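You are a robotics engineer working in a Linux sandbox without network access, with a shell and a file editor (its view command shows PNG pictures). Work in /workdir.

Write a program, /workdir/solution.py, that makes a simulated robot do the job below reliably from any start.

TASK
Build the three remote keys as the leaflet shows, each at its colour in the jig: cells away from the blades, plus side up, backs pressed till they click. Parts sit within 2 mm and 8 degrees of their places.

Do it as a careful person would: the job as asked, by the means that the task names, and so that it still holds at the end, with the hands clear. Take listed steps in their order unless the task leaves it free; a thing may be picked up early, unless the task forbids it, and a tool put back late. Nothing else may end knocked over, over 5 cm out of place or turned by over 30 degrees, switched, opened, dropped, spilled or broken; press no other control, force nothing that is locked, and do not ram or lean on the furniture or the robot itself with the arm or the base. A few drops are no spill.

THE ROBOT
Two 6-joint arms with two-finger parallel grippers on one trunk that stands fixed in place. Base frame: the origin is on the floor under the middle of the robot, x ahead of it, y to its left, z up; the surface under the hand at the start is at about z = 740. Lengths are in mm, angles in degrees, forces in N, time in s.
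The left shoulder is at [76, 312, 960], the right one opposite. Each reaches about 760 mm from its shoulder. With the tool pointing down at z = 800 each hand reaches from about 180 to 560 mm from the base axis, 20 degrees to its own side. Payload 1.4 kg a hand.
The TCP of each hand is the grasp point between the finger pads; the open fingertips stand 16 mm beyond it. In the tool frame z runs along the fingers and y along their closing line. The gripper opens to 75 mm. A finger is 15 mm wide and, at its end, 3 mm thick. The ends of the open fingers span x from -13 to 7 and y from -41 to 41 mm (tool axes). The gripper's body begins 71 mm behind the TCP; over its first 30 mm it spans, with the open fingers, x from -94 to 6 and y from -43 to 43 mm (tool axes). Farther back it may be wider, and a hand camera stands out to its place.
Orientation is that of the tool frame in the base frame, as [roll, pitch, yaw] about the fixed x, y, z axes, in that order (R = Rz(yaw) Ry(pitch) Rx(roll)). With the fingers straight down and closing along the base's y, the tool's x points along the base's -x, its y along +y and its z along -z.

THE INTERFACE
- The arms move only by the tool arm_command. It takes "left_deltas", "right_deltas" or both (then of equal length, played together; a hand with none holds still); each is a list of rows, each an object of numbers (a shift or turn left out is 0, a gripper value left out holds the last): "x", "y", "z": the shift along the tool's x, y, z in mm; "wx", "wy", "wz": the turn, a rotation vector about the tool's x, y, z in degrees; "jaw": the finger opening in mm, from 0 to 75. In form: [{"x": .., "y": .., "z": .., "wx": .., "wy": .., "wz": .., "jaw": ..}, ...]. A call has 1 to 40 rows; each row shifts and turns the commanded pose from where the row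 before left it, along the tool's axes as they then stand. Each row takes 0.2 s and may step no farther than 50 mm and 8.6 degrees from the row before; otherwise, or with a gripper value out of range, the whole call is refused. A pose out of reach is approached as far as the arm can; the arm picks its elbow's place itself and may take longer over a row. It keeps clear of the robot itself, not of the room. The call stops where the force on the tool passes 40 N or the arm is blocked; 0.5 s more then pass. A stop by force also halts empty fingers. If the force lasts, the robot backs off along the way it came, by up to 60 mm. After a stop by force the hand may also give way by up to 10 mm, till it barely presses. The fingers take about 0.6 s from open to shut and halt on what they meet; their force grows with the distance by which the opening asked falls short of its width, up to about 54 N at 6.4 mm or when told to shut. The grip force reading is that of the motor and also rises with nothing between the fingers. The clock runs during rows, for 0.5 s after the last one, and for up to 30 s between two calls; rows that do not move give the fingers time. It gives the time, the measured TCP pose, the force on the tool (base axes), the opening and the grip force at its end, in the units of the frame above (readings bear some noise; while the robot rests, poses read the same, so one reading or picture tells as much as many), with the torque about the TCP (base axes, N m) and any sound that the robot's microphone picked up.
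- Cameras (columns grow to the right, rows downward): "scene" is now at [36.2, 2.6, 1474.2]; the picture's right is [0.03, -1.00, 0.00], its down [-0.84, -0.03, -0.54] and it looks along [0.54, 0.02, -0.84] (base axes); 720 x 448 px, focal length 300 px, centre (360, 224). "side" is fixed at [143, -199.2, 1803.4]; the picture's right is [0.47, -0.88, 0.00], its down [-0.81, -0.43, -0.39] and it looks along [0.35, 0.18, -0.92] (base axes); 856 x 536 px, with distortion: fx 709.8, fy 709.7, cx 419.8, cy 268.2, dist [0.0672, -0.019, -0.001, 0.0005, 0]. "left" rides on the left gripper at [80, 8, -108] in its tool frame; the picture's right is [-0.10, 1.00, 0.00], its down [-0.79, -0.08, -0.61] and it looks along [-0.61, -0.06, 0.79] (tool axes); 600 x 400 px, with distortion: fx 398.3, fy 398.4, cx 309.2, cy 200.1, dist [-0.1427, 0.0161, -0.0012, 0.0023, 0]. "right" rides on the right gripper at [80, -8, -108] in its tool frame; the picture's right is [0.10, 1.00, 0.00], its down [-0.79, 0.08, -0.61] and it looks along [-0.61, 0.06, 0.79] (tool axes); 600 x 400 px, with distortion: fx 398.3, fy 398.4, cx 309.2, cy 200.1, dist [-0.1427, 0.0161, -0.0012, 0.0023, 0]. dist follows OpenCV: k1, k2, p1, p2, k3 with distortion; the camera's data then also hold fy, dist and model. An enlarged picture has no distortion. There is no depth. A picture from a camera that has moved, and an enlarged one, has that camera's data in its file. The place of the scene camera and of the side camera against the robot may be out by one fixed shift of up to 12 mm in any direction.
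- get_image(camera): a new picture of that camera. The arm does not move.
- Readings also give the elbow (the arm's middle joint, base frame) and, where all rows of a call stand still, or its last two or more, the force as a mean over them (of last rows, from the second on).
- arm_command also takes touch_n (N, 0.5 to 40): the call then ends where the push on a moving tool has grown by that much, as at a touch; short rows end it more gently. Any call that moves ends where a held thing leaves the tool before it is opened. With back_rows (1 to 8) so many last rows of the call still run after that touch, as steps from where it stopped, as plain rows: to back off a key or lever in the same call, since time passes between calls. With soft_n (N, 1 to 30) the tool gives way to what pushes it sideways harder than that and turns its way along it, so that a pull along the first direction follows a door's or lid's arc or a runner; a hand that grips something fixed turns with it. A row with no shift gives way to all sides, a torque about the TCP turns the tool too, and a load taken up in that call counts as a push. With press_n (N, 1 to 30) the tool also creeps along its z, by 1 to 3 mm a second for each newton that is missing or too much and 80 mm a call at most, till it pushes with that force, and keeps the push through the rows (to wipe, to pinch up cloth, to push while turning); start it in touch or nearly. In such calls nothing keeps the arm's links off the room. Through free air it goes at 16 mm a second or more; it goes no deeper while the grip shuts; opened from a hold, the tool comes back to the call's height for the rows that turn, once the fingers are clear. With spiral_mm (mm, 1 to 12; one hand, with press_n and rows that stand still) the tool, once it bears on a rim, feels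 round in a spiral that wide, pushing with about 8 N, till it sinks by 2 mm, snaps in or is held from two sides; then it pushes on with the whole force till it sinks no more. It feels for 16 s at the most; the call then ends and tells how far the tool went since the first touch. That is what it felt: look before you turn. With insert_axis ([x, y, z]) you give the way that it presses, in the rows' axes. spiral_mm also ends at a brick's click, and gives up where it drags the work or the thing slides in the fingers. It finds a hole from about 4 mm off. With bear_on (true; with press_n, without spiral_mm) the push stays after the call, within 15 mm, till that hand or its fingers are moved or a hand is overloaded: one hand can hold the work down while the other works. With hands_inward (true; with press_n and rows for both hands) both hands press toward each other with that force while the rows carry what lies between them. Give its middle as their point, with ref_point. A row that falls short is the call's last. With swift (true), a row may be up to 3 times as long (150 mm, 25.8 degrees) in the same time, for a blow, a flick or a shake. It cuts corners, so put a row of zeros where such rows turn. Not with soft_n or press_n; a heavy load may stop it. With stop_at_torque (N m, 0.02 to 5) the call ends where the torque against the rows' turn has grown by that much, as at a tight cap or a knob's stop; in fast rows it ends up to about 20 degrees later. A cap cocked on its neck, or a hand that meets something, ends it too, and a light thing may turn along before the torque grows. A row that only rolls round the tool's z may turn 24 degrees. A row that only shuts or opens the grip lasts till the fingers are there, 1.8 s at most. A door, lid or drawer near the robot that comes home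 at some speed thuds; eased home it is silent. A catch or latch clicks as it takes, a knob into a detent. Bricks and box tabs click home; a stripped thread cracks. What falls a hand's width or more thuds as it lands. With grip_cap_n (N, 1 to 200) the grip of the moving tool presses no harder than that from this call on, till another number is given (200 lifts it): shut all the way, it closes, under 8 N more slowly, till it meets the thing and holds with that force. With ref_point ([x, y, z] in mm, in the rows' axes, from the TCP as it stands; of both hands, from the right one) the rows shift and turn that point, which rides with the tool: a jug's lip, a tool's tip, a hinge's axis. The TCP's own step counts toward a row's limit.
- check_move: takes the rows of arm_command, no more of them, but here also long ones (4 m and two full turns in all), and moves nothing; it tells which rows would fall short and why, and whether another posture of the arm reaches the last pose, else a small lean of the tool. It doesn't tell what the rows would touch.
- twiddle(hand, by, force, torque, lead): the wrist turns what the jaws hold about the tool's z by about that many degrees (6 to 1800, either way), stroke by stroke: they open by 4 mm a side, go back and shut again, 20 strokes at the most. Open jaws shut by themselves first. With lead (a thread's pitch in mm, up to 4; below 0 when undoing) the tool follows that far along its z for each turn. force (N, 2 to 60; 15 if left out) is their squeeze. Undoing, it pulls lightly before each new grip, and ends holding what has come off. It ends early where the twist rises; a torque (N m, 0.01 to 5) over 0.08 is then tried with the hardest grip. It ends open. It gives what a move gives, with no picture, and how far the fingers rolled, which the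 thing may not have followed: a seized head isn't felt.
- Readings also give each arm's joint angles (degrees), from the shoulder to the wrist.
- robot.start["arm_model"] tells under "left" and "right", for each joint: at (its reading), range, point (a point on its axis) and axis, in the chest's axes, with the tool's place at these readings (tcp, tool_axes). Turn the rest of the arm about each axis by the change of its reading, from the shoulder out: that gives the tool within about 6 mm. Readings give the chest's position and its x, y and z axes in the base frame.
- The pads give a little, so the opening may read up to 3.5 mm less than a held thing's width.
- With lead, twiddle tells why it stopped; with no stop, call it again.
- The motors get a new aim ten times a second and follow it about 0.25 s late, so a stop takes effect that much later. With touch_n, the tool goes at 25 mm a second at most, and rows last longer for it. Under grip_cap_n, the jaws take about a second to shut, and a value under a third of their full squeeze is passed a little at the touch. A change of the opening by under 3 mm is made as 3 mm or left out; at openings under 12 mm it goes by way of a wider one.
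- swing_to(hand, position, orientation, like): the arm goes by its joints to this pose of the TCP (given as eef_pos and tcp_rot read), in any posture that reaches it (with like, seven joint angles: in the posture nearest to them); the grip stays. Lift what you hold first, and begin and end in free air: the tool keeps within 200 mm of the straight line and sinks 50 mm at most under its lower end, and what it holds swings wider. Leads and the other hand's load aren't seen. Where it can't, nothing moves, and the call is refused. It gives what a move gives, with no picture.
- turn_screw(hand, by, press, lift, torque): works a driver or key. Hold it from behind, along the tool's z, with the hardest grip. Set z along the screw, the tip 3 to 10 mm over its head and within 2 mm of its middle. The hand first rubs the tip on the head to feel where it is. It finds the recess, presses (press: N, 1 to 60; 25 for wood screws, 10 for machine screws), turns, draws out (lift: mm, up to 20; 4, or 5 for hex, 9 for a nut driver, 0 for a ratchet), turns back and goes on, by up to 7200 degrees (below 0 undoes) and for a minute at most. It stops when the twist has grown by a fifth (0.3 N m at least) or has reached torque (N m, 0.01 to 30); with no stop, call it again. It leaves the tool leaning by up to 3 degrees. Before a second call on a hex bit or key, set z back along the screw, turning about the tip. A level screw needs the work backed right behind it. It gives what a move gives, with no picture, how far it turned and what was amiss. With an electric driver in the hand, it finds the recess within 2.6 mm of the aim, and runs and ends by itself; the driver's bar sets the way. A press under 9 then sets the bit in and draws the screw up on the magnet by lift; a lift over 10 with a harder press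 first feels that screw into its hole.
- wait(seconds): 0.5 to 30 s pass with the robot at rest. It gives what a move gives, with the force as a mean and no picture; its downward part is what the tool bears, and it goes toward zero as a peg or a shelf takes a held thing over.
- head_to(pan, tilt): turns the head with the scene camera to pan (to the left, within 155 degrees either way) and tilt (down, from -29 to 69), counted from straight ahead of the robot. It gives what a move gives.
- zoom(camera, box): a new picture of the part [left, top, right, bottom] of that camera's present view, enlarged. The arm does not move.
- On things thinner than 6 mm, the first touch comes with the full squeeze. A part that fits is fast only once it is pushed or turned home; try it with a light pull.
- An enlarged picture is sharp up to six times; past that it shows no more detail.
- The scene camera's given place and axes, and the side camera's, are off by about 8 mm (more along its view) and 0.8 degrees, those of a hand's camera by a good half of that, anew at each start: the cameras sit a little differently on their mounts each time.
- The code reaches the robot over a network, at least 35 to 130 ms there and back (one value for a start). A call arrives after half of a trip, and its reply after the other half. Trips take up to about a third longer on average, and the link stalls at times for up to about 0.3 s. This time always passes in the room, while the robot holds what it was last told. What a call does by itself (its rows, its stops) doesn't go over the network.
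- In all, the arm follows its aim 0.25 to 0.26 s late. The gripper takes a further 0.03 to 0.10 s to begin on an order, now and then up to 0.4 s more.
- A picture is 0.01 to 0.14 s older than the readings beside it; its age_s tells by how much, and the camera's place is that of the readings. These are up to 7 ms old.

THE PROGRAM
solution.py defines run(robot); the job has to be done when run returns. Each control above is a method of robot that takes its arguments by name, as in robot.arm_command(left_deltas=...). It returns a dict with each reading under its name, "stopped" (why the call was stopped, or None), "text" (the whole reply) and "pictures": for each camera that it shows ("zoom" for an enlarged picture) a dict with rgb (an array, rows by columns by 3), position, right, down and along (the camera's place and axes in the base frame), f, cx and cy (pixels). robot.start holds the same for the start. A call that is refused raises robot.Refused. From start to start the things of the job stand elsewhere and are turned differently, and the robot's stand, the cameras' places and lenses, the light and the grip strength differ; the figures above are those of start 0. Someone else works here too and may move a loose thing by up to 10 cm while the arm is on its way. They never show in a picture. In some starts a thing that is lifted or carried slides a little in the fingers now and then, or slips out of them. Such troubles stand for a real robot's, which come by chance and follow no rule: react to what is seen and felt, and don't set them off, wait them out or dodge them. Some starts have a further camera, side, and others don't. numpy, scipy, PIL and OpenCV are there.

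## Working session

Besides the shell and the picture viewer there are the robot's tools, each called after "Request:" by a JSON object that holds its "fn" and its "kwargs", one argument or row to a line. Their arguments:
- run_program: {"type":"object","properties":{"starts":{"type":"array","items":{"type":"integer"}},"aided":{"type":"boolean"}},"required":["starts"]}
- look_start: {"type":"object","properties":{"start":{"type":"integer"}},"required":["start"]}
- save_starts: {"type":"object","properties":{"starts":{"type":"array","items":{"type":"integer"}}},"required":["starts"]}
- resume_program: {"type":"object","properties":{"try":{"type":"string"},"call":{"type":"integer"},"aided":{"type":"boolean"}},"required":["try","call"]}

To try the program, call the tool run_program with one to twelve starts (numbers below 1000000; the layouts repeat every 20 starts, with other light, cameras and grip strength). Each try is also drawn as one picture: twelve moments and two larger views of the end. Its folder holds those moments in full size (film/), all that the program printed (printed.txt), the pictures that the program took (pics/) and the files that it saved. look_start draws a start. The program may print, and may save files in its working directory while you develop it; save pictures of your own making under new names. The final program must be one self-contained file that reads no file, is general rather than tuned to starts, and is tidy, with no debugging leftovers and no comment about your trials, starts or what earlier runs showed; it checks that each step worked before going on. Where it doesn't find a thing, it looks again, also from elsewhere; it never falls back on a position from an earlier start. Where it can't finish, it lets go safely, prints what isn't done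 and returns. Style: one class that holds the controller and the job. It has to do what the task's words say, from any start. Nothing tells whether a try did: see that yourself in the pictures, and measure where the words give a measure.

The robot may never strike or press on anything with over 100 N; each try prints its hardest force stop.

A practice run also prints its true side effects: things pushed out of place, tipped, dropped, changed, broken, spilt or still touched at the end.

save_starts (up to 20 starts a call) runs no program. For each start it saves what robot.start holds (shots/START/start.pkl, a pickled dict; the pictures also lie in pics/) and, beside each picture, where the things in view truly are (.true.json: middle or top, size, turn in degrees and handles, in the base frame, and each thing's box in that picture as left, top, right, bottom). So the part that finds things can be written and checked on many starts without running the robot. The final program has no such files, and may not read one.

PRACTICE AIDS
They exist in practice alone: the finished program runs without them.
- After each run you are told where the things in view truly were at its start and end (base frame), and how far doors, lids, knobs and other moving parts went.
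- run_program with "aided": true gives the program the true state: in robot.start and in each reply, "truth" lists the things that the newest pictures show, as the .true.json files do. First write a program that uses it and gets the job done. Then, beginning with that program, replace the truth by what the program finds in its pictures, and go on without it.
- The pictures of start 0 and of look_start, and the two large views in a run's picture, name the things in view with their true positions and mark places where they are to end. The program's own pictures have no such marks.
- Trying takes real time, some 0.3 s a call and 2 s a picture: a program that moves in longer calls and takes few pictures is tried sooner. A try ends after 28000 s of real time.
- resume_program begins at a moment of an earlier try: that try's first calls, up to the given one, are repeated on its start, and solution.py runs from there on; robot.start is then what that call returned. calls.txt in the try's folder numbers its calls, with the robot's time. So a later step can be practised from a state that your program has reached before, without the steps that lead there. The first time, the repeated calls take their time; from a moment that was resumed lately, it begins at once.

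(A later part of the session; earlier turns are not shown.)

```bash
cd /workdir; cat src/c_vision.py src/d_see.py
```

```text
# ---------------------------------------------------------------- fitting shapes to pictures

def camera_pose(picture):
    u, _, v = np.linalg.svd(np.array([picture["right"], picture["down"], picture["along"]]).T)
    pose = frame(*picture["position"])
    pose[:3, :3] = u @ v
    return pose


def make_view(picture, camera, gains):
    image = cv2.GaussianBlur(np.asarray(picture["rgb"], np.float32), (0, 0), 0.7) * np.float32(gains)
    return SimpleNamespace(image=image, camera=camera, gradients={}, dist=picture.get("dist"),
                           focal=np.float32([picture["f"], picture.get("fy", picture["f"])]),
                           centre=np.float32([picture["cx"], picture["cy"]]) - 0.5,
                           size=np.array(image.shape[1::-1]))


def project(view, points):
    """Pixels of points that are given in the camera's frame."""
    flat = np.clip(points[..., :2] / np.maximum(points[..., 2:], 1), -1.3, 1.3)
    if view.dist is not None:
        k1, k2, p1, p2, k3 = view.dist
        x, y = flat[..., 0], flat[..., 1]
        r = x * x + y * y
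        radial = 1 + r * (k1 + r * (k2 + r * k3))
        flat = np.stack([x * radial + 2 * p1 * x * y + p2 * (r + 2 * x * x),
                         y * radial + 2 * p2 * x * y + p1 * (r + 2 * y * y)], -1)
    return flat * view.focal + view.centre


def project_edges(view, pose, edges):
    """Pixels and outward normals of the samples, at a pose (or poses) in the camera's frame."""
    pixels = project(view, apply(pose, edges[:, :3]))
    along = project(view, apply(pose, edges[:, :3] + edges[:, 3:6])) - pixels
    along /= np.sqrt(along[..., :1] ** 2 + along[..., 1:] ** 2) + 1e-6
    return pixels, np.stack([-along[..., 1], along[..., 0]], -1)


def sample(view, pixels):
    pixels = pixels.astype(np.float32)
    return cv2.remap(view.image, pixels[..., 0], pixels[..., 1], cv2.INTER_LINEAR, borderMode=cv2.BORDER_REPLICATE)


def facing(edges, eye):
    """Which samples their rule lets be seen from the eye (or eyes), given in the shape's frame."""
    ray = eye[..., None, :] - edges[:, :3]
    cosine = (ray[..., 0] * edges[:, 4] - ray[..., 1] * edges[:, 3]) / norm(ray, axis=-1)
    return (edges[:, 9] == ALWAYS) | (edges[:, 9] * (cosine - 0.05) > 0.05)


def openness(view, pose):
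    """Cosine of the angle between a pose's z and the line to the camera."""
    ray = view.camera[:3, 3] - pose[..., :3, 3]
    return (ray * pose[..., :3, 2]).sum(-1) / norm(ray, axis=-1)


def hides(thing, eye, points, margin):
    """Which points the thing, grown by the margin, hides from the eye."""
    back = inv(thing.pose)
    a = (thing.shape.solids @ (back @ np.r_[eye, 1]) - margin)[..., None].astype(np.float32)
    b = (thing.shape.solids @ np.c_[apply(back, points), np.ones(len(points))].T - margin).astype(np.float32)
    t = a / np.where(a == b, np.float32(1e-6), a - b)
    enter, leave = np.where(a >= b, t, 0).max(1), np.where(a < b, t, 1).min(1)
    return (np.maximum(enter, 0) < np.minimum(leave, 1)).any(0)


def seen_edges(view, thing, others):
    """The samples of a thing that should show in the view."""
    eye, edges = view.camera[:3, 3], thing.shape.edges
    pixels = project(view, apply(inv(view.camera) @ thing.pose, edges[:, :3]))
    edges = edges[facing(edges, (inv(thing.pose) @ view.camera)[:3, 3])
                  & np.all((pixels > 3) & (pixels < view.size - 4), 1)]
    for other in others:
        if len(edges) and other is not thing:
            edges = edges[~hides(other, eye, apply(thing.pose, edges[:, :3]), 0.1)]
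    return edges[~hides(thing, eye, apply(thing.pose, edges[:, :3]), -0.7)]


def colours_at(view, pose, points, others):
    """The colours of those points of a thing that are in sight."""
    points = apply(pose, np.array(points, float))
    for other in others:
        points = points[~hides(other, view.camera[:3, 3], points, 0.1)] if len(points) else points
    pixels = project(view, apply(inv(view.camera), points))
    pixels = pixels[np.all((pixels > 0) & (pixels < view.size - 1), 1)]
    return sample(view, pixels[None])[0] if len(pixels) else np.zeros((0, 3))


def has_colour(view, part, others):
    """Whether most of the part's face shows its colour. White is any grey; a steep cell mirrors any colour."""
    red, green, blue = colours_at(view, part.pose, part.shape.face, others).T + 4
    hits = {"red": red > 1.4 * green, "blue": (blue > 1.35 * red) & (blue > 1.15 * green),
            "green": (green > 1.12 * red) & (green > 1.05 * blue),
            "white": np.max([red, green, blue], 0) < 1.25 * np.min([red, green, blue], 0)}[part.tint]
    return hits.sum() >= 0.55 * len(hits) or (part.kind == "cell" and slope(part.pose) > 25)


def edge_gaps(view, pixels, normals, edges, reach):
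    """Way in pixels from each sample to the picture's best edge along its normal, and that edge's step."""
    ways = np.arange(-reach - 1, reach + 1.01, 0.5)
    line = pixels[:, None] + ways[:, None] * normals[:, None]
    along = (normals[:, ::-1] * [1, -1])[:, None]
    colours = np.mean([sample(view, line + k * along) for k in (-1.5, 0, 1.5)], 0)
    changes, ways = colours[:, :-2] - colours[:, 2:], ways[1:-1]
    steps = np.where(edges[:, 10:] > 0, norm(changes, axis=2) - 1, (changes * edges[:, None, 6:9]).sum(2))
    before, peak, after = steps[:, :-2], steps[:, 1:-1], steps[:, 2:]
    merit = np.where((peak >= before) & (peak >= after), np.sqrt(np.maximum(peak - 2, 0)), 0)
    merit *= np.exp(-0.7 * (ways[1:-1] / reach) ** 2)
    best = np.arange(len(pixels)), merit.argmax(1)
    bend = np.minimum(before[best] - 2 * peak[best] + after[best], -1e-6)
    gaps = ways[1:-1][best[1]] + 0.25 * np.clip((before[best] - after[best]) / bend, -1, 1)
    return gaps, np.where(merit[best] > 0, peak[best], 0)


def agreement(view, thing, others, tolerance=0.8):
    """Share of the thing's samples that lie on an edge of the picture, and how many are in sight."""
    edges = seen_edges(view, thing, others)
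    if len(edges) < 10:
        return 0.0, len(edges)
    gaps, steps = edge_gaps(view, *project_edges(view, inv(view.camera) @ thing.pose, edges), edges, 2)
    return float(np.mean(np.minimum(steps / 4, 1) / (1 + (gaps / tolerance) ** 4))), len(edges)


def refine(view, things, spreads, others, anchor=None, camera_spread=None, reaches=(6, 4, 3, 2, 2)):
    """Moves the things, and the camera about the anchor pose, onto the picture's edges.

    A spread is a square root of the covariance that is allowed. Returns the information that the
    picture gave about the anchor.
    """
    anchor = view.camera if anchor is None else anchor
    mount = inv(anchor) @ view.camera
    roots = [np.zeros((6, 6)) if camera_spread is None else camera_spread] + [np.diag(s) for s in spreads]
    starts, state = [thing.pose for thing in things], np.zeros((len(roots), 6))

    def rates(slopes, points, pose):
        local = slopes @ pose[:3, :3]
        return np.c_[local, np.radians(np.cross(apply(inv(pose), points), local))]

    for turn, reach in enumerate(reaches):
        if turn in (0, 2):
            seen = [seen_edges(view, thing, others) for thing in things]
        rows, gaps, trust = [np.zeros((0, state.size))], [[]], [[]]
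        for i, (thing, edges) in enumerate(zip(things, seen), 1):
            if len(edges):
                pose = inv(view.camera) @ thing.pose
                points, (pixels, normals) = apply(pose, edges[:, :3]), project_edges(view, pose, edges)
                slopes = np.stack([((project(view, points + 0.1 * e) - pixels) * normals).sum(1) / 0.1
                                   for e in np.eye(3)], 1)
                block = np.zeros((len(edges), state.size))
                block[:, :6] = -rates(slopes, points, inv(mount)) @ roots[0]
                block[:, 6 * i:6 * i + 6] = rates(slopes, points, pose) @ roots[i]
                gap, step = edge_gaps(view, pixels, normals, edges, reach)
                rows.append(block)
                gaps.append(gap)
                trust.append(np.minimum(step / 10, 1))
        rows, gaps, trust = np.concatenate(rows), np.concatenate(gaps), np.concatenate(trust)
        change = np.zeros(state.size)
        for scale in (0.6 * reach, 0.35 * reach, 0.2 * reach):
            weighted = rows.T * (trust / (1 + ((gaps - rows @ change) / scale) ** 2))
            normal = weighted @ rows + np.eye(state.size)
            change = np.linalg.solve(normal, weighted @ gaps - state.ravel())
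        state += change.reshape(-1, 6)
        view.camera = anchor @ twist(roots[0] @ state[0]) @ mount
        for thing, start, root, value in zip(things, starts, roots[1:], state[1:]):
            thing.pose = start @ twist(root @ value)
    unit = np.linalg.pinv(roots[0])
    return unit.T @ (inv(inv(normal)[:6, :6]) - np.eye(6)) @ unit


def is_gone(view, part, things):
    """Whether the part's place is in sight, and the part is not there."""
    trial, others = SimpleNamespace(**vars(part)), [thing for thing in things if thing is not part]
    refine(view, [trial], [FLAT], others)
    share, count = agreement(view, trial, others)
    return count > 10 + 0.08 * len(part.shape.edges) and (share < 0.4 or not has_colour(view, trial, others))


def gradient_map(view, level):
    """Colour gradients of the picture, made smaller by the given factor."""
    if level not in view.gradients:
        image = cv2.resize(view.image, None, fx=1 / level, fy=1 / level, interpolation=cv2.INTER_AREA)
        image = cv2.GaussianBlur(image, (0, 0), 1.0)
        pair = np.stack([cv2.Sobel(image, -1, 1, 0), cv2.Sobel(image, -1, 0, 1)], 2) / 8
        view.gradients[level] = np.pad(pair, ((1, 1), (1, 1), (0, 0), (0, 0)))
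    return view.gradients[level]


def best_guesses(view, edges, poses, level, count, samples=60):
    """Indices of the few different poses (in the camera's frame) at which the edges match best."""
    edges = edges[np.unique(np.linspace(0, len(edges) - 1, samples).astype(int))].astype(np.float32)
    gradients, scores = gradient_map(view, level), []
    for batch in np.array_split(poses.astype(np.float32), len(poses) // 1000 + 1):
        pixels, normals = project_edges(view, batch, edges)
        cells = np.clip((pixels + 0.5) / level + 1, 0, np.array(gradients.shape[1::-1]) - 1).astype(int)
        rise = np.einsum("nmdc,mc->nmd", gradients[cells[..., 1], cells[..., 0]], edges[:, 6:9])
        match = -(rise * normals).sum(2) / np.sqrt((rise ** 2).sum(2) + 4)
        match = np.where(edges[:, 10] > 0, abs(match), np.maximum(match, -0.5)) ** 3
        shown = facing(edges, inv(batch)[:, :3, 3])
        scores.append((match * shown).sum(1) / np.maximum(shown.sum(1), 1))
    order = np.argsort(-np.concatenate(scores))[:40 * count]
    pixels, chosen = project(view, apply(poses[order], edges[:, :3])), []
    for i in range(len(order)):
        if len(chosen) < count and all(abs(pixels[i] - pixels[k]).max() > 2 * level for k in chosen):
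            chosen.append(i)
    return order[chosen]


def match(view, thing, others, poses, spread, level, count=5, merit=None):
    """Puts the thing at the best fit that begins at one of the poses, and returns its agreement."""
    results = []
    for i in best_guesses(view, thing.shape.edges, inv(view.camera) @ poses, level, count):
        thing.pose = poses[i]
        refine(view, [thing], [spread], others, reaches=(3 * level, 2 * level, level + 2, 3, 2, 2))
        share = agreement(view, thing, others)[0]
        results.append((share + (merit(thing) if merit else 0), share, thing.pose))
    _, share, thing.pose = max(results, key=lambda result: result[0])
    return share


def blobs(view, tint, size, count, region):
    """Places in a region of the work top where a patch of about that size stands out most by the tint."""
    x, y = np.meshgrid(np.arange(240, 840, 2.0), np.arange(-720, 620, 2.0))
    points = np.stack([x, y, 0 * x + POST_TOP], -1)
    pixels = project(view, apply(inv(view.camera), points))
    inside = (np.all((pixels > 0) & (pixels < view.size - 1), -1) & region(points)).astype(np.float32)
    values = sample(view, pixels) @ np.float32(TINT[tint] / norm(TINT[tint]))

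    def mean(width):
        return cv2.GaussianBlur(values * inside, (0, 0), width) / (cv2.GaussianBlur(inside, (0, 0), width) + 1e-6)

    contrast = (mean(size / 6) - mean(size / 2.5)) * inside
    peaks = (contrast == cv2.dilate(contrast, np.ones((9, 9)))) & (contrast > 2)
    return points[peaks][np.argsort(-contrast[peaks])[:count]]


# ---------------------------------------------------------------- the controller and the job

FIXED = np.zeros(6)
FLAT = np.array([2, 2, 0.05, 0.05, 0.05, 3])
FREE = np.array([4, 4, 4, 10, 10, 8])
LEANING = np.array([0.7, 0.7, 0.3, 2, 2, 0.01])
SEEN = np.array([2, 2, 0.8, 2, 2, 3])
SEATED = np.array([0.8, 0.8, 0, 0, 0, 1.2])
ASKEW = np.array([2.5, 2.5, 1.2, 6, 6, 3])
HELD = np.array([1, 1, 1, 3, 3, 3])
GOOD_MATCH = 0.6
TIP = np.array([0, 0, 16, 1])
BIAS_SIZES = np.r_[0.7, 1, 1, 2, 2, 2,  # zero points of the joints
                   12, 12, 3, 0.3, 0.3, 1,  # the head camera's idea of the room
                   3, 3, 3, 2, 2, 2,  # the wrist
                   1, 1, 1, 0.4, 0.4, 0.4,  # play, which changes as the arm moves
                   1, 1, 1]  # sag of the three pitching joints
JOINT_STIFFNESS = np.array([80, 80, 80, 10, 10, 10])  # N m / rad
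JOINT_LAG = np.array([[-0.28, -1.4, -0.3, -0.65, -0.48, -0.38],  # by how much a joint stops short, either way
                      [0.3, 0.75, 0.5, 0.34, 0.5, 0.33]])
JOINT_STEP = np.array([0.06, 0.5, 0.3, 0.25, 0.4, 0.3])  # the least that a joint slips
JOINT_PLAY = np.array([0.11, 0.03, 0.01, 0.03, 0.06, 0.03])  # half of the backlash
JOINT_FLEX = np.array([0.04, 0.05, 0.03, 0.03, 0.05, 0.01])  # share of the motor's lead by which a link yields
CARRY_HEIGHT = 795.0
PATIENCE = 6  # how often a step may fail
ORDER = ("shell", "board", "cell", "back")
MOUTH = 3.0  # height over its seat at which a part meets the rim
LEEWAY = {"shell": 1.8, "board": 1.4, "cell": 2.0}  # how far off its seat's middle a part may be seen
RELEASE_GAPS = {"shell": 12, "board": 2, "cell": 3, "back": 12}
GRIPS = {  # where a part is gripped: x, top and depth of the wall, and its width for each turn of the hand
    "shell": (3, SHELL_RIM, 5.0, {0: 38, 180: 38}),
    "board": (HOLDER_X, HOLDER_RIM, 2.9, dict.fromkeys((*range(45, 136, 9), *range(225, 316, 9)), 24.8)),
    "cell": (0, CELL_TOP, 3.0, dict.fromkeys(range(0, 360, 10), 20)),
    "back": (0, BACK_TOP - 1, 4.5, {0: 38, 180: 38, 90: 68, 270: 68})}


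def above(tool, height=CARRY_HEIGHT):
    """The pose drawn up and back till the fingertips are at that height."""
    way = [0, 0, 0.4] - tool[:3, 2]
    return frame(*way * max(height - (tool @ TIP)[2], 0) / way[2]) @ tool


def top_of(part):
    return (part.pose @ [0, 0, part.shape.size[3], 1])[:3]


def rim_of(part, z=0.0):
    return np.array(outline(*part.shape.size[:3], z, "white"))[:, :3]


class Trouble(Exception):
    pass


class KeyBuilder:
    def __init__(self, robot):
        self.robot, self.reading = robot, robot.start
        self.rng = np.random.default_rng(0)
        self.head = self.jig = None
        self.fixtures, self.nests, self.phantoms, self.clicked = [], {}, [], False
        self.built, self.closed = {colour: {} for colour in COLOURS}, set()
        self.gains = dict.fromkeys(("scene", *MIRROR), 1.0)
        self.parts = [SimpleNamespace(kind=kind, tint=tint, shape=form, pose=None, spread=FREE, last=None)
                      for kind, tint, form in [("shell", c, shell_shape(c)) for c in COLOURS]
                      + [("board", "green", board_shape())] * 3 + [("back", c, back_shape(c)) for c in COLOURS]
                      + [("cell", "white", cell_shape())] * 3]
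        self.arms = {hand: self.new_arm(hand) for hand in MIRROR}

    # ------------------------------------------------------------ finding things

    def things(self):
        return self.fixtures + [part for part in self.parts if part.pose is not None]

    def head_view(self):
        """The whole work top, put together from eight enlarged pictures of the head camera."""
        whole = self.robot.get_image(camera="scene")["pictures"]["scene"]
        height, width = whole["rgb"].shape[:2]
        w, h = np.array([width, height]) * whole["f"] / 1800
        rows = []
        for j in (-1, 0):
            rows.append([])
            for i in (-2, -1, 0, 1):
                left, top = whole["cx"] + i * w, whole["cy"] + j * h
                box = [float(side) for side in (left, top, left + w, top + h)]
                tile = self.robot.zoom(camera="scene", box=box)["pictures"]["zoom"]
                k = 1800 / tile["f"]
                warp = np.array([[k, 0, -i * width - k * tile["cx"]], [0, k, -j * height - k * tile["cy"]]])
                rows[-1].append(cv2.warpAffine(np.float32(tile["rgb"]), warp, (width, height),
                                               borderMode=cv2.BORDER_REPLICATE))
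        picture = {"rgb": np.vstack([np.hstack(row) for row in rows]), "f": 1800, "cx": 2 * width, "cy": height}
        return make_view(picture, camera_pose(tile) if self.head is None else self.head, self.gains["scene"])

    def find_fixture(self, view, form, centre, spans):
        """Searches for a fixture round a pose, within one span of x, y and yaw after the other."""
        best, found = 0.5, None
        for x, y, yaw in spans:
            if best < 0.75:
                fixture, span = SimpleNamespace(shape=form, pose=None, spread=FIXED), np.array([x, y, 0, 0, 0, yaw])
                poses = centre @ twist(self.rng.uniform(-span, span, (180 * x, 6)))
                poses = poses[best_guesses(view, form.edges[:100], inv(view.camera) @ poses, 12, 8)]
                poses = np.resize(poses, (4000, 4, 4)) @ twist(self.rng.normal(size=(4000, 6)) * [5, 5, 0, 0, 0, 2])
                share = match(view, fixture, [], poses, np.array([10, 10, 12, 1, 1, 4]), 5, 4)
                if share > best:
                    best, found = share, fixture
        return found

    def find_fixtures(self, view):
        """Finds the jig and the trays, reads the nests' colours, and trues the head camera up on them."""
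        jig = self.find_fixture(view, jig_shape([None] * 3), frame(520, 0, JIG_TOP), [(160, 260, 16)] * 3)
        if jig is None:
            return False
        self.fixtures = [jig] + [self.find_fixture(view, tray_shape(posts), jig.pose @ frame(25, y, TRAY_TOP - JIG_TOP),
                                                   [(15, 15, 2), (60, 60, 8), (160, 120, 16)])
                                 for posts, y in ((LEFT_POSTS, 245), (RIGHT_POSTS, -245))]
        if None in self.fixtures:
            return False
        corners = np.array([[x, y, 0] for x in (-80, 80) for y in (-80, 80)])
        ground = np.vstack([apply(f.pose, corners + [0, 0, TABLE - z])
                            for f, z in zip(self.fixtures, (JIG_TOP, TRAY_TOP, TRAY_TOP))])
        centre = ground.mean(0)
        rise = np.degrees(np.linalg.lstsq((ground - centre)[:, :2], (ground - centre)[:, 2], rcond=None)[0])
        level = frame(*centre[:2], TABLE, roll=-rise[1], pitch=rise[0]) @ frame(*-centre)
        view.camera = level @ view.camera
        for fixture, z in zip(self.fixtures, (JIG_TOP, TRAY_TOP, TRAY_TOP)):
            fixture.pose = frame(*(level @ fixture.pose)[:2, 3], z, yaw=heading(fixture.pose))
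        self.jig = jig
        self.balance("scene", view, [])
        rows = (NEST_PITCH, 0, -NEST_PITCH)
        dots = apply(inv(view.camera) @ self.jig.pose, np.array([[DOT_X, y, 0] for y in rows]))
        blueness = sample(view, project(view, dots)[None])[0] @ [-1, 0, 1]
        colours = [COLOURS[rank] for rank in np.argsort(np.argsort(blueness))]
        self.jig.shape = jig_shape(colours)
        refine(view, self.fixtures, [FLAT * [1, 1, 0, 0, 0, 1]] * 3, self.fixtures,
               camera_spread=np.diag([5, 5, 5, 0.5, 0.5, 0.1]))
        self.head = view.camera
        self.nests = {colour: self.jig.pose @ frame(y=y) for colour, y in zip(colours, rows)}
        return True

    def balance(self, camera, view, others):
        """Sets a camera's gains so that the jig looks a middle grey."""
        spots = [(x, y, 0) for x in range(-40, 70, 15) for y in range(-100, 101, 20)]
        grey = np.median(colours_at(view, self.jig.pose, spots, others), 0)
        gains = np.clip(130, 0.8 * grey.mean(), 1.4 * grey.mean()) / grey
        view.image, view.gradients = view.image * gains, {}
        self.gains[camera] = self.gains[camera] * gains

    def ground(self, x, y):
        """Height of the table, or of the fixture on it, at a place."""
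        for z in (POST_TOP, JIG_TOP, TRAY_TOP):
            if any(depth_inside(fixture, np.array([[x, y, z - 1]]))[0] > 0 for fixture in self.fixtures):
                return z
        return TABLE

    def lay_flat(self, view, part, others, share):
        """Takes the part as lying flat on the table or a fixture if the picture agrees with that."""
        free, eye = part.pose, view.camera[:3, 3]
        top = (free @ [0, 0, part.shape.size[3], 1])[:3]
        for level in (POST_TOP, JIG_TOP, TRAY_TOP, TABLE):
            z = level - (6 if (part.kind, level) == ("back", POST_TOP) else 0)
            x, y, _ = eye + (top - eye) * (z + part.shape.size[3] - eye[2]) / (top[2] - eye[2])
            spot = np.array([[x, y, level + 2.5]])
            if self.ground(x, y) == level and all(depth_inside(other, spot)[0] < 0 for other in others):
                part.pose = frame(x, y, z, yaw=heading(free))
                refine(view, [part], [FLAT], others, reaches=(3, 2, 2))
                flat_share = agreement(view, part, others)[0]
                if flat_share > share - 0.08:
                    part.spread = FLAT
                    return flat_share
        part.pose, part.spread = free, FREE
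        return share

    def guesses(self, view, part, centre, shift, n):
        """Poses in which the part might lie, with its top near the centre."""
        lean = self.rng.uniform(0, 1, n) ** 2 * (65 if part.kind == "cell" else 25)
        way = self.rng.uniform(0, 2 * np.pi, n)
        tops = centre + self.rng.normal(size=(n, 3)) * [shift, shift, 0]
        turns = np.outer(self.rng.uniform(-180, 180, n), np.eye(6)[5])
        poses = twist(np.c_[tops, lean * np.cos(way), lean * np.sin(way), 0 * way]) @ twist(turns)
        return poses[openness(view, poses) > 0.25] @ frame(z=-part.shape.size[3])

    def lean_on_post(self, view, cell, others, post):
        """Fits a cell that has slid off the post and leans against it."""
        poses = np.array([post @ frame(yaw=yaw) @ frame(5.85 + 9 / np.tan(np.radians(lean)), pitch=lean) @ frame(-10)
                          for yaw in range(0, 360, 6) for lean in range(27, 66, 3)])
        cell.spread = LEANING
        return match(view, cell, others, poses[openness(view, poses) > 0.15], LEANING, 2, 4)

    def suspicion(self, part):
        """By how much less a match counts: far from the work, or where an earlier one came to nothing."""
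        top = top_of(part)
        gap = min(z - self.ground(x, y) for x, y, z in apply(part.pose, rim_of(part)[::4]))
        x, y, _, _ = inv(self.jig.pose) @ [*top, 1]
        if abs(y) > 620 or not (part.spread is FLAT or -9 < gap < 25):
            return 1
        remote = x > 200 or abs(y) > 520 or (part.last is not None and norm(top - part.last) > 130)
        return 0.1 * (remote + sum(kind == part.kind and norm(top - spot) < 5 for kind, spot in self.phantoms))

    def find(self, view, part, others, reach=np.inf):
        """Searches the view for the part, first where it was last, and puts it at the best match if that is good."""
        small = part.kind == "cell"
        others = [other for other in others if other is not part]
        rivals = [other for other in self.parts if other is not part and other.pose is not None
                  and (part.kind != "board" or other.kind == "board")]
        eye, trial = view.camera[:3, 3], SimpleNamespace(**vars(part))

        def covered(point, things):
            return any(hides(thing, eye, [2 * point - eye], 1)[0] for thing in things)

        def on_jig(points):
            return np.all(abs(apply(inv(self.jig.pose), points) - [7, 0, 0]) < [68, 115, 50], -1)

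        spots = [] if part.last is None else [(part.last, None)]
        if small:
            posts = [self.fixtures[1].pose @ frame(CELL_POST_X, y) for y in POST_ROWS]
            spots += [(post[:3, 3], post) for post in posts]
        count = 36 if small else 12 if part.tint == "white" else 6
        for region, share in ((lambda points: ~on_jig(points), 1), (on_jig, 0.5)):
            found = blobs(view, part.tint, 20 if small else 50, int(count * share), region)
            spots += [(spot, None) for spot in found if on_jig(spot[None])[0] or not covered(spot, rivals)]
        spots += [((nest @ [HOLDER_X * small, 0, SHELL_RIM, 1])[:3], None) for nest in self.nests.values()]
        best = 0
        for centre, post in spots:
            if best > 0.85 + 0.05 * small or (part.last is not None and norm(centre - part.last) > reach):
                continue
            if post is None:
                level = int(np.clip(view.focal[0] / norm(centre - eye) * (1 if small else 2), 2, 5))
                poses = self.guesses(view, part, centre, 2.5 if small else 4, 1500 if small else 5000)
                share = match(view, trial, others, poses, FREE, level, 3, lambda thing: -slope(thing.pose) / 500)
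                if part.kind in ("shell", "board") and share > 0.3:
                    share = match(view, trial, others, trial.pose @ [frame(), frame(yaw=180)], FREE, 2)
                share = self.lay_flat(view, trial, others, share) if share > 0.5 else 0
                share -= (0.15 + slope(trial.pose) / 200) * (small and trial.spread is FREE)
            else:
                share = self.lean_on_post(view, trial, others, post) * 0.9
            top = top_of(trial)
            share -= self.suspicion(trial)
            if (share > max(best, GOOD_MATCH - 0.15 * (post is not None))
                    and not covered(top, [rival for rival in rivals
                                          if rival.kind == part.kind or top_of(rival)[2] > top[2] - 3 + 6 * small])
                    and agreement(view, trial, others)[1] > 0.25 * len(part.shape.edges)
                    and has_colour(view, trial, others)):
                best, part.pose, part.spread = share, trial.pose, trial.spread
        return best

    def track(self, view, part, close=False):
        """Fits the part where it was last seen, or searches round there. Tells whether it was found.

        Close to the fingers their shadow spoils the picture, and the earlier pose counts for more.
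        A steep part that is seen edge-on keeps its pose.
        """
        others = [other for other in view.others if other is not part]
        for shaded in (True, False)[not close:]:
            trial = SimpleNamespace(**vars(part))
            if shaded and part.kind == "cell":
                trial.shape = cell_shape(dim=True)
            refine(view, [trial], [trial.spread / (12 if shaded else 1)], others)
            share = agreement(view, trial, others)[0]
            stayed = norm(offset(part.pose, trial.pose)) < 1.5
            if share > (0.4 if stayed else 0.65) and (shaded or has_colour(view, trial, others)):
                if trial.spread is FREE:
                    self.lay_flat(view, trial, others, share)
                part.pose, part.spread = trial.pose, trial.spread
                break
        else:
            if slope(part.pose) < 25 or openness(view, part.pose) > 0.3:
                self.lose(part)
                self.find(view, part, others, 30)
        part.spread = FLAT if part.spread is FLAT else SEEN
        return part.pose is not None

    def lose(self, part):
        """Forgets where a part is; a key that had it must be built anew from there."""
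        part.last, part.pose = top_of(part), None
        for key in self.built.values():
            if key.get(part.kind) is part:
                for kind in ORDER[ORDER.index(part.kind):]:
                    key.pop(kind, None)

    def follow(self, view, key):
        """Keeps up with the parts of a key, which shift within their play."""
        shift = np.eye(4)
        for part in key.values():
            others = [other for other in view.others if other is not part]
            old, part.pose = part.pose, shift @ part.pose
            best = max(agreement(view, part, others)[0], 0.55)
            for start in (part.pose, old):
                trial = SimpleNamespace(shape=part.shape, pose=start)
                refine(view, [trial], [SEATED], others)
                share, count = agreement(view, trial, others)
                if count > 30 and share > best:
                    best, part.pose = share, trial.pose
            shift = part.pose @ inv(old)

    def survey(self):
        """Checks on all parts with the head camera, both arms being out of its way."""
        for arm in self.arms.values():
            self.park(arm)
        view = self.head_view()
        if self.jig is None and not self.find_fixtures(view):
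            raise Trouble("the jig and the trays are not in sight")
        for part in sorted(self.parts, key=lambda part: -ORDER.index(part.kind)):
            if part.pose is not None and is_gone(view, part, self.things()):
                self.lose(part)
        for part in self.parts:
            if part.pose is None:
                self.find(view, part, self.things())
```

```bash
cd /workdir; cat src/e_arm.py src/f_move.py src/g_plan.py
```

```text
    # ------------------------------------------------------------ where a hand truly is

    def new_arm(self, hand):
        """An arm's state. Its bias tells how the true pose differs from the one that is read."""
        motors = self.motors(hand)
        return SimpleNamespace(hand=hand, aim=motors, motors=motors, slack=np.zeros(6), lag=JOINT_LAG.copy(),
                               jaw=self.reading[hand + "_opening"], mount=None, part=None, hold=None, width=0,
                               bias=np.zeros(len(BIAS_SIZES)), doubt=np.diag(BIAS_SIZES ** 2), looked_at=None)

    def motors(self, hand):
        """The angles that the motors read, made finer by the reading of the TCP."""
        q = np.delete(self.reading[hand + "_joint angles"], 2).astype(float)
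        pose = forward(hand, q)
        rates = pose[:3, :3] @ jacobian(hand, q)[:3]
        miss = self.reading[hand + "_eef_pos"] - pose[:3, 3]
        return q + rates.T @ np.linalg.solve(rates @ rates.T + 4 * np.eye(3), miss)

    def listen(self, reply):
        """Keeps track of whether a back has last snapped on or popped off."""
        heard = str(reply.get("heard"))
        if "snap" in heard or "pop" in heard:
            self.clicked = heard.rfind("snap") > heard.rfind("pop")

    def note(self, reply):
        """Takes in the readings of a move."""
        self.reading = reply
        self.listen(reply)
        for arm in self.arms.values():
            motors = self.motors(arm.hand)
            arm.slack, arm.motors = np.clip(arm.slack + motors - arm.motors, -JOINT_PLAY, JOINT_PLAY), motors

    def joints(self, arm):
        """The angles of the links, which trail their motors."""
        return arm.motors - arm.slack - JOINT_FLEX * (arm.aim - arm.motors)

    def tool(self, arm, q=None, bias=None):
        """The true pose of the fingers at joint angles q (by default those of now)."""
        q = self.joints(arm) if q is None else q
        zero, stand, wrist, play, sag = np.split(arm.bias if bias is None else bias, [6, 12, 18, 24])
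        droop = np.r_[0, sag * np.sin(np.radians(np.cumsum(q[1:4]))), 0, 0]
        return (frame(500, 0, TABLE) @ twist(stand) @ frame(-500, 0, -TABLE)
                @ forward(arm.hand, q + zero + droop) @ twist(wrist + play))

    def gripper(self, arm, pose):
        return SimpleNamespace(shape=gripper_shape(max(self.reading[arm.hand + "_opening"], 0)), pose=pose)

    def find_fingers(self, arm, picture):
        """Measures where the hand's camera sits against the fingers."""
        read = frame(*self.reading[arm.hand + "_eef_pos"], *self.reading[arm.hand + "_tcp_rot"])
        view = make_view(picture, inv(read) @ camera_pose(picture), self.gains[arm.hand])
        fingers = self.gripper(arm, None)
        draws = twist(self.rng.normal(size=(12000, 6)) * [8, 7, 8, 0, 0, 0])
        if match(view, fingers, [], draws, np.array([8, 8, 8, 0.2, 0.2, 0.2]), 2) > 0.7:
            arm.mount = inv(fingers.pose) @ view.camera

    def locate_hand(self, arm, picture):
        """Fits the hand's camera to the things that it shows, and learns the arm's bias from that."""
        q = self.joints(arm)
        if arm.looked_at is not None:
            keep = np.ones(len(BIAS_SIZES))
            keep[18:24] = 0.9 * np.exp(-norm(q - arm.looked_at) / 40)
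            arm.bias = arm.bias * keep
            arm.doubt = arm.doubt * np.outer(keep, keep) + np.diag(BIAS_SIZES ** 2 * (1 - keep ** 2))
        arm.looked_at = q
        tool = self.tool(arm, q)
        rates = np.array([offset(tool, self.tool(arm, q, arm.bias + 0.01 * e)) / 0.01
                          for e in np.eye(len(BIAS_SIZES))]).T
        doubt = rates @ arm.doubt @ rates.T
        spread = np.linalg.cholesky(doubt)
        view = make_view(picture, tool @ arm.mount, self.gains[arm.hand])
        around = [thing for thing in self.things() if thing is not arm.part]

        def blockers():
            now = view.camera @ inv(arm.mount)
            held = [SimpleNamespace(shape=arm.part.shape, pose=now @ arm.hold)] if arm.part else []
            return [self.gripper(arm, now)] + held

        def attempt(start):
            view.camera = start @ arm.mount
            copies = [SimpleNamespace(**vars(thing)) for thing in around]
            marks = [copy for copy, edges in zip(copies, seen) if len(edges) > 8]
            others = copies + blockers()
            information = refine(view, marks, [mark.spread / 4 for mark in marks], others, start, spread,
                                 (8, 5, 3, 2, 2))
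            shares, counts = np.array([agreement(view, mark, others) for mark in marks]).T
            return shares @ counts, counts.sum(), information, view.camera

        seen = [seen_edges(view, thing, around + blockers()) if thing.spread is not FREE else [] for thing in around]
        view.located = False
        if max(map(len, seen)) < 20:
            return view
        tries = [attempt(tool)]
        if tries[0][0] < 0.7 * tries[0][1]:
            edges = np.vstack([np.c_[apply(thing.pose, e[:, :3]), e[:, 3:6] @ thing.pose[:3, :3].T, e[:, 6:9],
                                     0 * e[:, 9], e[:, 10]] for thing, e in zip(around, seen) if len(e)])
            draws = np.zeros((1, 6))
            for scale, level in ((1.3, 8), (0.3, 4)):
                draws = np.resize(draws, (6000, 6)) + scale * self.rng.normal(size=(6000, 6)) @ spread.T
                draws = draws[best_guesses(view, edges, inv(tool @ twist(draws) @ arm.mount), level, 4, 150)]
            tries += [attempt(tool @ twist(draw)) for draw in draws]
        hits, count, information, camera = max(tries, key=lambda result: result[0])
        view.located = hits > max(0.4 * count, 20)
        view.share = hits / max(count, 1), count, len(tries)  #D
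        if view.located:
            gain = arm.doubt @ rates.T
            for _ in range(3):
                arm.bias = arm.bias + gain @ np.linalg.solve(doubt, offset(self.tool(arm, q), camera @ inv(arm.mount)))
            arm.doubt = arm.doubt - gain @ information @ inv(np.eye(6) + doubt @ information) @ gain.T
        view.camera = self.tool(arm, q) @ arm.mount
        return view

    def look(self, arm, part=None, colour=None):
        """Takes a picture with the hand's camera: finds the hand, its hold, a loose part and a key in it."""
        reply = self.robot.get_image(camera=arm.hand)
        self.listen(reply)
        picture = reply["pictures"][arm.hand]
        if arm.part:
            self.check_hold(arm, picture)
        view = self.locate_hand(arm, picture)
        tool = self.tool(arm)
        if arm.part:
            arm.part.pose = tool @ arm.hold
        view.others = self.things() + [self.gripper(arm, tool)]
        if colour and view.located:
            self.follow(view, self.built[colour])
        if part and not self.track(view, part, (tool @ TIP)[2] < top_of(part)[2] + 8):
            self.phantoms.append((part.kind, part.last))
            raise Trouble(f"a {part.kind} is not where it was")
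        return view

    def holds(self, arm):
        return (-2.6 < self.reading[arm.hand + "_opening"] - arm.width < 1.5
                and self.reading[arm.hand + "_gripper_force"] > 4)

    def check_hold(self, arm, picture):
        """Measures how the part sits in the fingers, unless it is seen edge-on."""
        if not self.holds(arm):
            raise Trouble(f"a {arm.part.kind} has left the fingers")
        view, fingers = make_view(picture, arm.mount, self.gains[arm.hand]), [self.gripper(arm, np.eye(4))]
        small = arm.part.kind == "cell"
        if openness(view, arm.hold) < (0.3 if small else 0.1):
            return
        held = SimpleNamespace(shape=cell_shape(dim=True) if small else arm.part.shape, pose=arm.hold)
        refine(view, [held], [HELD / 6], fingers, reaches=(3, 2, 2))
        share, arm.hold = agreement(view, held, fingers)[0], held.pose
        if share < 0.85:
            poses = arm.hold @ twist(self.rng.normal(size=(3000, 6)) * HELD * (2 if share < 0.5 else 0.7))
            spread, margin = (HELD / 2, 0.2) if small else (HELD, 0.06)
            if match(view, held, fingers, poses, spread, 2, 3) > max(share + margin, 0.45):
                arm.hold = held.pose
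        held.pose = arm.hold; view.share = agreement(view, held, fingers)[0]; self.held_view = view, held, fingers  #D

    def calibrate(self, arm):
        """Shows the fingers to the hand's camera against the jig, and finds the hand for the first time."""
        for x in (25, 5, 45, -15):
            spot = (self.jig.pose @ [x, -40 * MIRROR[arm.hand], 0, 1])[:3]
            poses = [pointing_down(*spot, bearing(arm.hand, spot), tilt) @ frame(95, 0, -135) for tilt in (8, 15, 22, 28)]
            self.travel(arm, min(poses, key=lambda pose: self.strain(arm, pose)), 70)
            picture = self.robot.get_image(camera=arm.hand)["pictures"][arm.hand]
            self.find_fingers(arm, picture)
            view = None if arm.mount is None else self.locate_hand(arm, picture)
            if view and view.located:
                self.balance(arm.hand, view, [self.gripper(arm, self.tool(arm))])
                return
        raise Trouble(f"the {arm.hand} hand's camera can't be placed")

    # ------------------------------------------------------------ moving

    def solve(self, arm, goal):
        """Joint angles that put the fingers truly at the goal, or None."""
        q = inverse(arm.hand, goal @ frame(z=-25))
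        q = inverse(arm.hand, goal) if q is None else q
        for _ in range(3):
            if q is not None:
                q = inverse(arm.hand, goal @ inv(self.tool(arm, q)) @ forward(arm.hand, q))
        return q

    def reach(self, arm, goal):
        q = self.solve(arm, goal)
        if q is None or q[2] < 22:
            raise Trouble("a pose is out of reach")
        return q

    def send(self, arm, path, jaw=None):
        """Leads the arm's aim through the given joint angles, a row for each."""
        rows = []
        for q in path:
            q = arm.aim if q is None else np.clip(q, JOINT_RANGE[:, 0] + [1, 1, 17, 1, 1, 1], JOINT_RANGE[:, 1] - 1)
            step = offset(forward(arm.hand, arm.aim), forward(arm.hand, q))
            count = int(max(norm(step[:3]) / 45, norm(step[3:]) / 8)) + 1
            stages = [twist(step * i / count) for i in range(count + 1)]
            rows += [dict(zip(("x", "y", "z", "wx", "wy", "wz"), offset(a, b).round(6).tolist()))
                     for a, b in zip(stages, stages[1:])]
            arm.aim = q
        if jaw is not None:
            rows[0]["jaw"] = arm.jaw = float(np.clip(jaw, 0, 75))
        for first in range(0, len(rows), 40):
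            self.note(self.robot.arm_command(**{arm.hand + "_deltas": rows[first:first + 40]}))
            if arm.part:
                arm.part.pose = self.tool(arm, arm.motors - arm.slack) @ arm.hold
            reason = self.reading["stopped"]
            if reason:
                self.back_off(arm)
                raise Trouble(reason)

    def back_off(self, arm):
        """After a stop the arms' aims are unknown: lifts the hand into free air and sets them anew."""
        for _ in range(3):
            pose = forward(arm.hand, arm.motors)
            step = offset(pose, above(pose, (pose @ TIP)[2] + 40))[:3] / 5
            self.note(self.robot.arm_command(**{arm.hand + "_deltas": [dict(zip("xyz", step.tolist()))] * 5}))
            if all([self.reset_aim(each) for each in self.arms.values()]):
                return

    def reset_aim(self, arm):
        arm.aim = arm.motors
        pose = forward(arm.hand, arm.aim)
        angles = Rotation.from_matrix(pose[:3, :3]).as_euler("xyz", degrees=True)
        try:
            self.note(self.robot.swing_to(hand=arm.hand, position=pose[:3, 3].tolist(), orientation=angles.tolist()))
        except self.robot.Refused:
            return False
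        return not self.reading["stopped"]

    def lead(self, arm, way):
        """How far beyond its goal each joint is aimed, to get there against its friction."""
        return arm.lag.mean(0) + np.clip(way / JOINT_STEP, -1, 1) * (arm.lag[1] - arm.lag[0]) / 2

    def glide(self, arm, goals, pace=20, jaw=None):
        """Moves through the poses without dipping between them, at so many mm a row."""
        path, start = [], self.joints(arm)
        for goal in goals:
            end = self.reach(arm, goal)
            first, last = forward(arm.hand, start), forward(arm.hand, end)
            count = int(max(norm((last - first)[:3, 3]) / pace, abs(end - start).max() / 5)) + 1
            lead = self.lead(arm, end - start)
            for share in np.arange(1, count + 1) / count:
                q = start + share * (end - start)
                pose = forward(arm.hand, q)
                level = inverse(arm.hand, frame(z=first[2, 3] + share * (last - first)[2, 3] - pose[2, 3]) @ pose)
                path.append((q if level is None else level) + lead)
            start = end
        self.send(arm, path, jaw)

    def rise(self, arm):
        """Lifts the hand to the height at which it clears everything on the table."""
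        tool = self.tool(arm)
        if (tool @ TIP)[2] < CARRY_HEIGHT - 8:
            stages = [frame(z=9) @ tool, above(frame(z=9) @ tool)]
            self.glide(arm, [stage for stage in stages if self.solve(arm, stage) is not None]
                       or [above(tool @ frame(z=-30))], 6)

    def travel(self, arm, goal, jaw=None):
        for other in self.arms.values():
            if other is not arm:
                self.park(other)
        self.rise(arm)
        self.glide(arm, [goal], 20 if arm.part else 35, jaw)

    def park(self, arm):
        m = MIRROR[arm.hand]
        goal = pointing_down(250, -420 * m, 960, -30 * m)
        if norm(offset(self.tool(arm), goal)) > 40:
            self.rise(arm)
            self.glide(arm, [goal], 40)

    def set_jaw(self, arm, opening):
        self.send(arm, [None] * 3, opening)

    def servo(self, arm, goal, tolerance, point=TIP, calls=20):
        """Works the joints against their friction till a point of the tool is as it would be at the goal.

        The tolerance is given along and about the room's axes. Returns the number of moves made.
        """
        def error(pose):
            turn = Rotation.from_matrix(goal[:3, :3] @ pose[:3, :3].T).as_rotvec(degrees=True)
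            return np.r_[((goal - pose) @ point)[:3], turn] / tolerance

        moved = np.ones(6, bool)
        for call in range(calls):
            q, aim = self.joints(arm), arm.aim
            miss = error(self.tool(arm, q))
            if abs(miss).max() < 1:
                return call
            if abs(self.reach(arm, goal) - q).max() > 3 or norm(miss[:3] * tolerance[:3]) > 12:
                self.glide(arm, [goal], 6)
                continue
            rates = np.array([(miss - error(self.tool(arm, q + 0.01 * e))) / 0.01 for e in np.eye(6)]).T
            free = np.ones(6)
            for j in (1, 2, 4, 5, 3, 0):
                used = rates * free
                way = np.linalg.solve(used.T @ used + 0.01 * np.eye(6), used.T @ miss)
                free[j] = abs(way[j]) > JOINT_STEP[j] * self.rng.uniform(0.3, 0.7)
            sign = np.sign(way) * free
            lead = np.where(sign > 0, arm.lag[1], arm.lag[0]) + np.clip(way, -3, 3)
            lead = np.where(~moved & (sign * (aim - q - lead) > -0.1), aim - q + sign * 0.15, lead)
            middle, half = arm.lag.mean(0), np.maximum(arm.lag[1] - arm.lag[0], 0) / 2
            lead = np.where(free, lead, np.clip(aim - q, middle - 0.7 * half, middle + 0.7 * half))
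            self.send(arm, [q + lead])
            now = self.joints(arm)
            moved = sign * (now - q) > 0.4 * JOINT_STEP
            for j in np.flatnonzero(moved):
                side = int(sign[j] > 0)
                arm.lag[side, j] += 0.3 * np.clip(q[j] + lead[j] - now[j] - arm.lag[side, j], -0.5, 0.5)
            arm.lag = np.clip(arm.lag, JOINT_LAG - 0.6, JOINT_LAG + 0.6)
        return calls

    def push(self, arm, force, point=TIP, goal=None):
        """Leads the aim so far beyond a pose (by default that of now) that a point of the tool exerts this force."""
        q = self.joints(arm)
        tool = self.tool(arm, q)
        way = np.zeros(6) if goal is None else self.reach(arm, goal) - q
        levers = np.array([((self.tool(arm, q + 0.01 * e) - tool) @ point)[:3] for e in np.eye(6)]) / np.radians(10)
        aim = q + way + self.lead(arm, way) + np.degrees(levers @ force / JOINT_STIFFNESS)
        self.send(arm, np.linspace(arm.aim, aim, 4 + int(abs(aim - arm.aim).max() / 4))[1:])

    # ------------------------------------------------------------ choosing a grasp

    def strain(self, arm, tool):
        """How awkward a pose and the way down to it are for the arm; infinite if out of reach."""
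        joints = [self.solve(arm, tool)]
        joints.append(None if joints[0] is None else self.solve(arm, above(frame(z=10) @ tool)))
        if joints[1] is None:
            return np.inf
        elbow = min(q[2] for q in joints)
        room = min(np.minimum(q - JOINT_RANGE[:, 0], JOINT_RANGE[:, 1] - q).min() for q in joints)
        if elbow < 30 or room < 8:
            return np.inf
        return (180 - slope(tool) + 0.1 * abs(joints[0][5]) + max(65 - elbow, 0) ** 2 / 30 + max(20 - room, 0))

    def crowding(self, tool, opening, skip=None):
        """How near the hand comes to anything at this pose; infinite if it would run into it."""
        points = [(x, sign * (opening / 2 + y), z) for z, rear, thickness in ((16, -5, 2.7), (9, -12, 4), (0, -20, 5.5))
                  for x in np.linspace(rear, 5.8, 4) for y in (0, thickness) for sign in (1, -1)]
        points += [(x, y, z) for x, z in ((97, -95), (110, -115)) for y in (-28, -14, 0, 14, 28)]
        points = apply(frame(z=2.5) @ tool, np.array(points))
        gap = min([points[:, 2].min() - TABLE]
                  + [-depth_inside(thing, points).max() for thing in self.things() if thing is not skip])
        return np.inf if gap < 0.3 else 15 * max(2.3 - gap, 0)

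    def grasps(self, part, cramped):
        """Ways to grip the part: the tool's pose against it, the width and the opening before."""
        x, top, depth, widths = GRIPS[part.kind]
        lean = slope(part.pose)
        depth = (depth + 2 * (part.kind == "cell" and lean > 15)) * (0.6 if cramped > 1 else 1)
        room = 4 if cramped else 5 if part.kind == "board" else 9
        for turn, width in widths.items():
            if abs((part.pose @ frame(yaw=turn))[2, 1]) < (0.2 if part.kind == "cell" else 0.45):
                for tilt in np.arange(-5 * round(lean / 5) - 5, 48 + lean, 5):
                    along, angle = np.clip(tilt / 10, -2.5, 2.5), np.radians(abs(tilt))
                    bite = max((depth - (5.2 - abs(along)) * np.sin(angle)) / max(np.cos(angle), 0.7), 1.5)
                    pose = pointing_down(x, 0, top, turn, tilt) @ frame(-along, 0, bite - TIP[2])
                    yield SimpleNamespace(pose=pose, width=width, opening=min(width + room, 75))

    def plan(self, part, seat, cramped=0):
        """The best arm and grasp for the part, and by what turn it goes on to its seat, if it can."""
        turns = {"cell": range(0, 360, 15), "back": (0, 180)}.get(part.kind, (0,))
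        options = []
        for grasp in self.grasps(part, cramped):
            tool = part.pose @ grasp.pose
            for arm in self.arms.values():
                if inverse(arm.hand, tool @ frame(z=-25)) is not None or inverse(arm.hand, tool) is not None:
                    cost = self.strain(arm, tool) + 15 * (grasp.width > 60) + 20 * abs(tool[2, 1])
                    options.append((cost, arm, grasp))
        best = np.inf, None, None, None
        for cost, arm, grasp in sorted(options, key=lambda option: option[0]):
            if cost < best[0]:
                cost += self.crowding(part.pose @ grasp.pose, grasp.opening, part)
            if cost < best[0]:
                ways = [(90, None)]
                if seat is not None and (part.kind != "cell" or part.spread is FLAT):
                    ways += [(1.5 * self.strain(arm, seat @ frame(yaw=turn) @ grasp.pose), turn) for turn in turns]
                extra, turn = min(ways, key=lambda way: way[0])
                if cost + extra < best[0]:
                    best = cost + extra, arm, grasp, turn
        return self.plan(part, seat, cramped + 1) if best[1] is None and cramped < 2 else best
```

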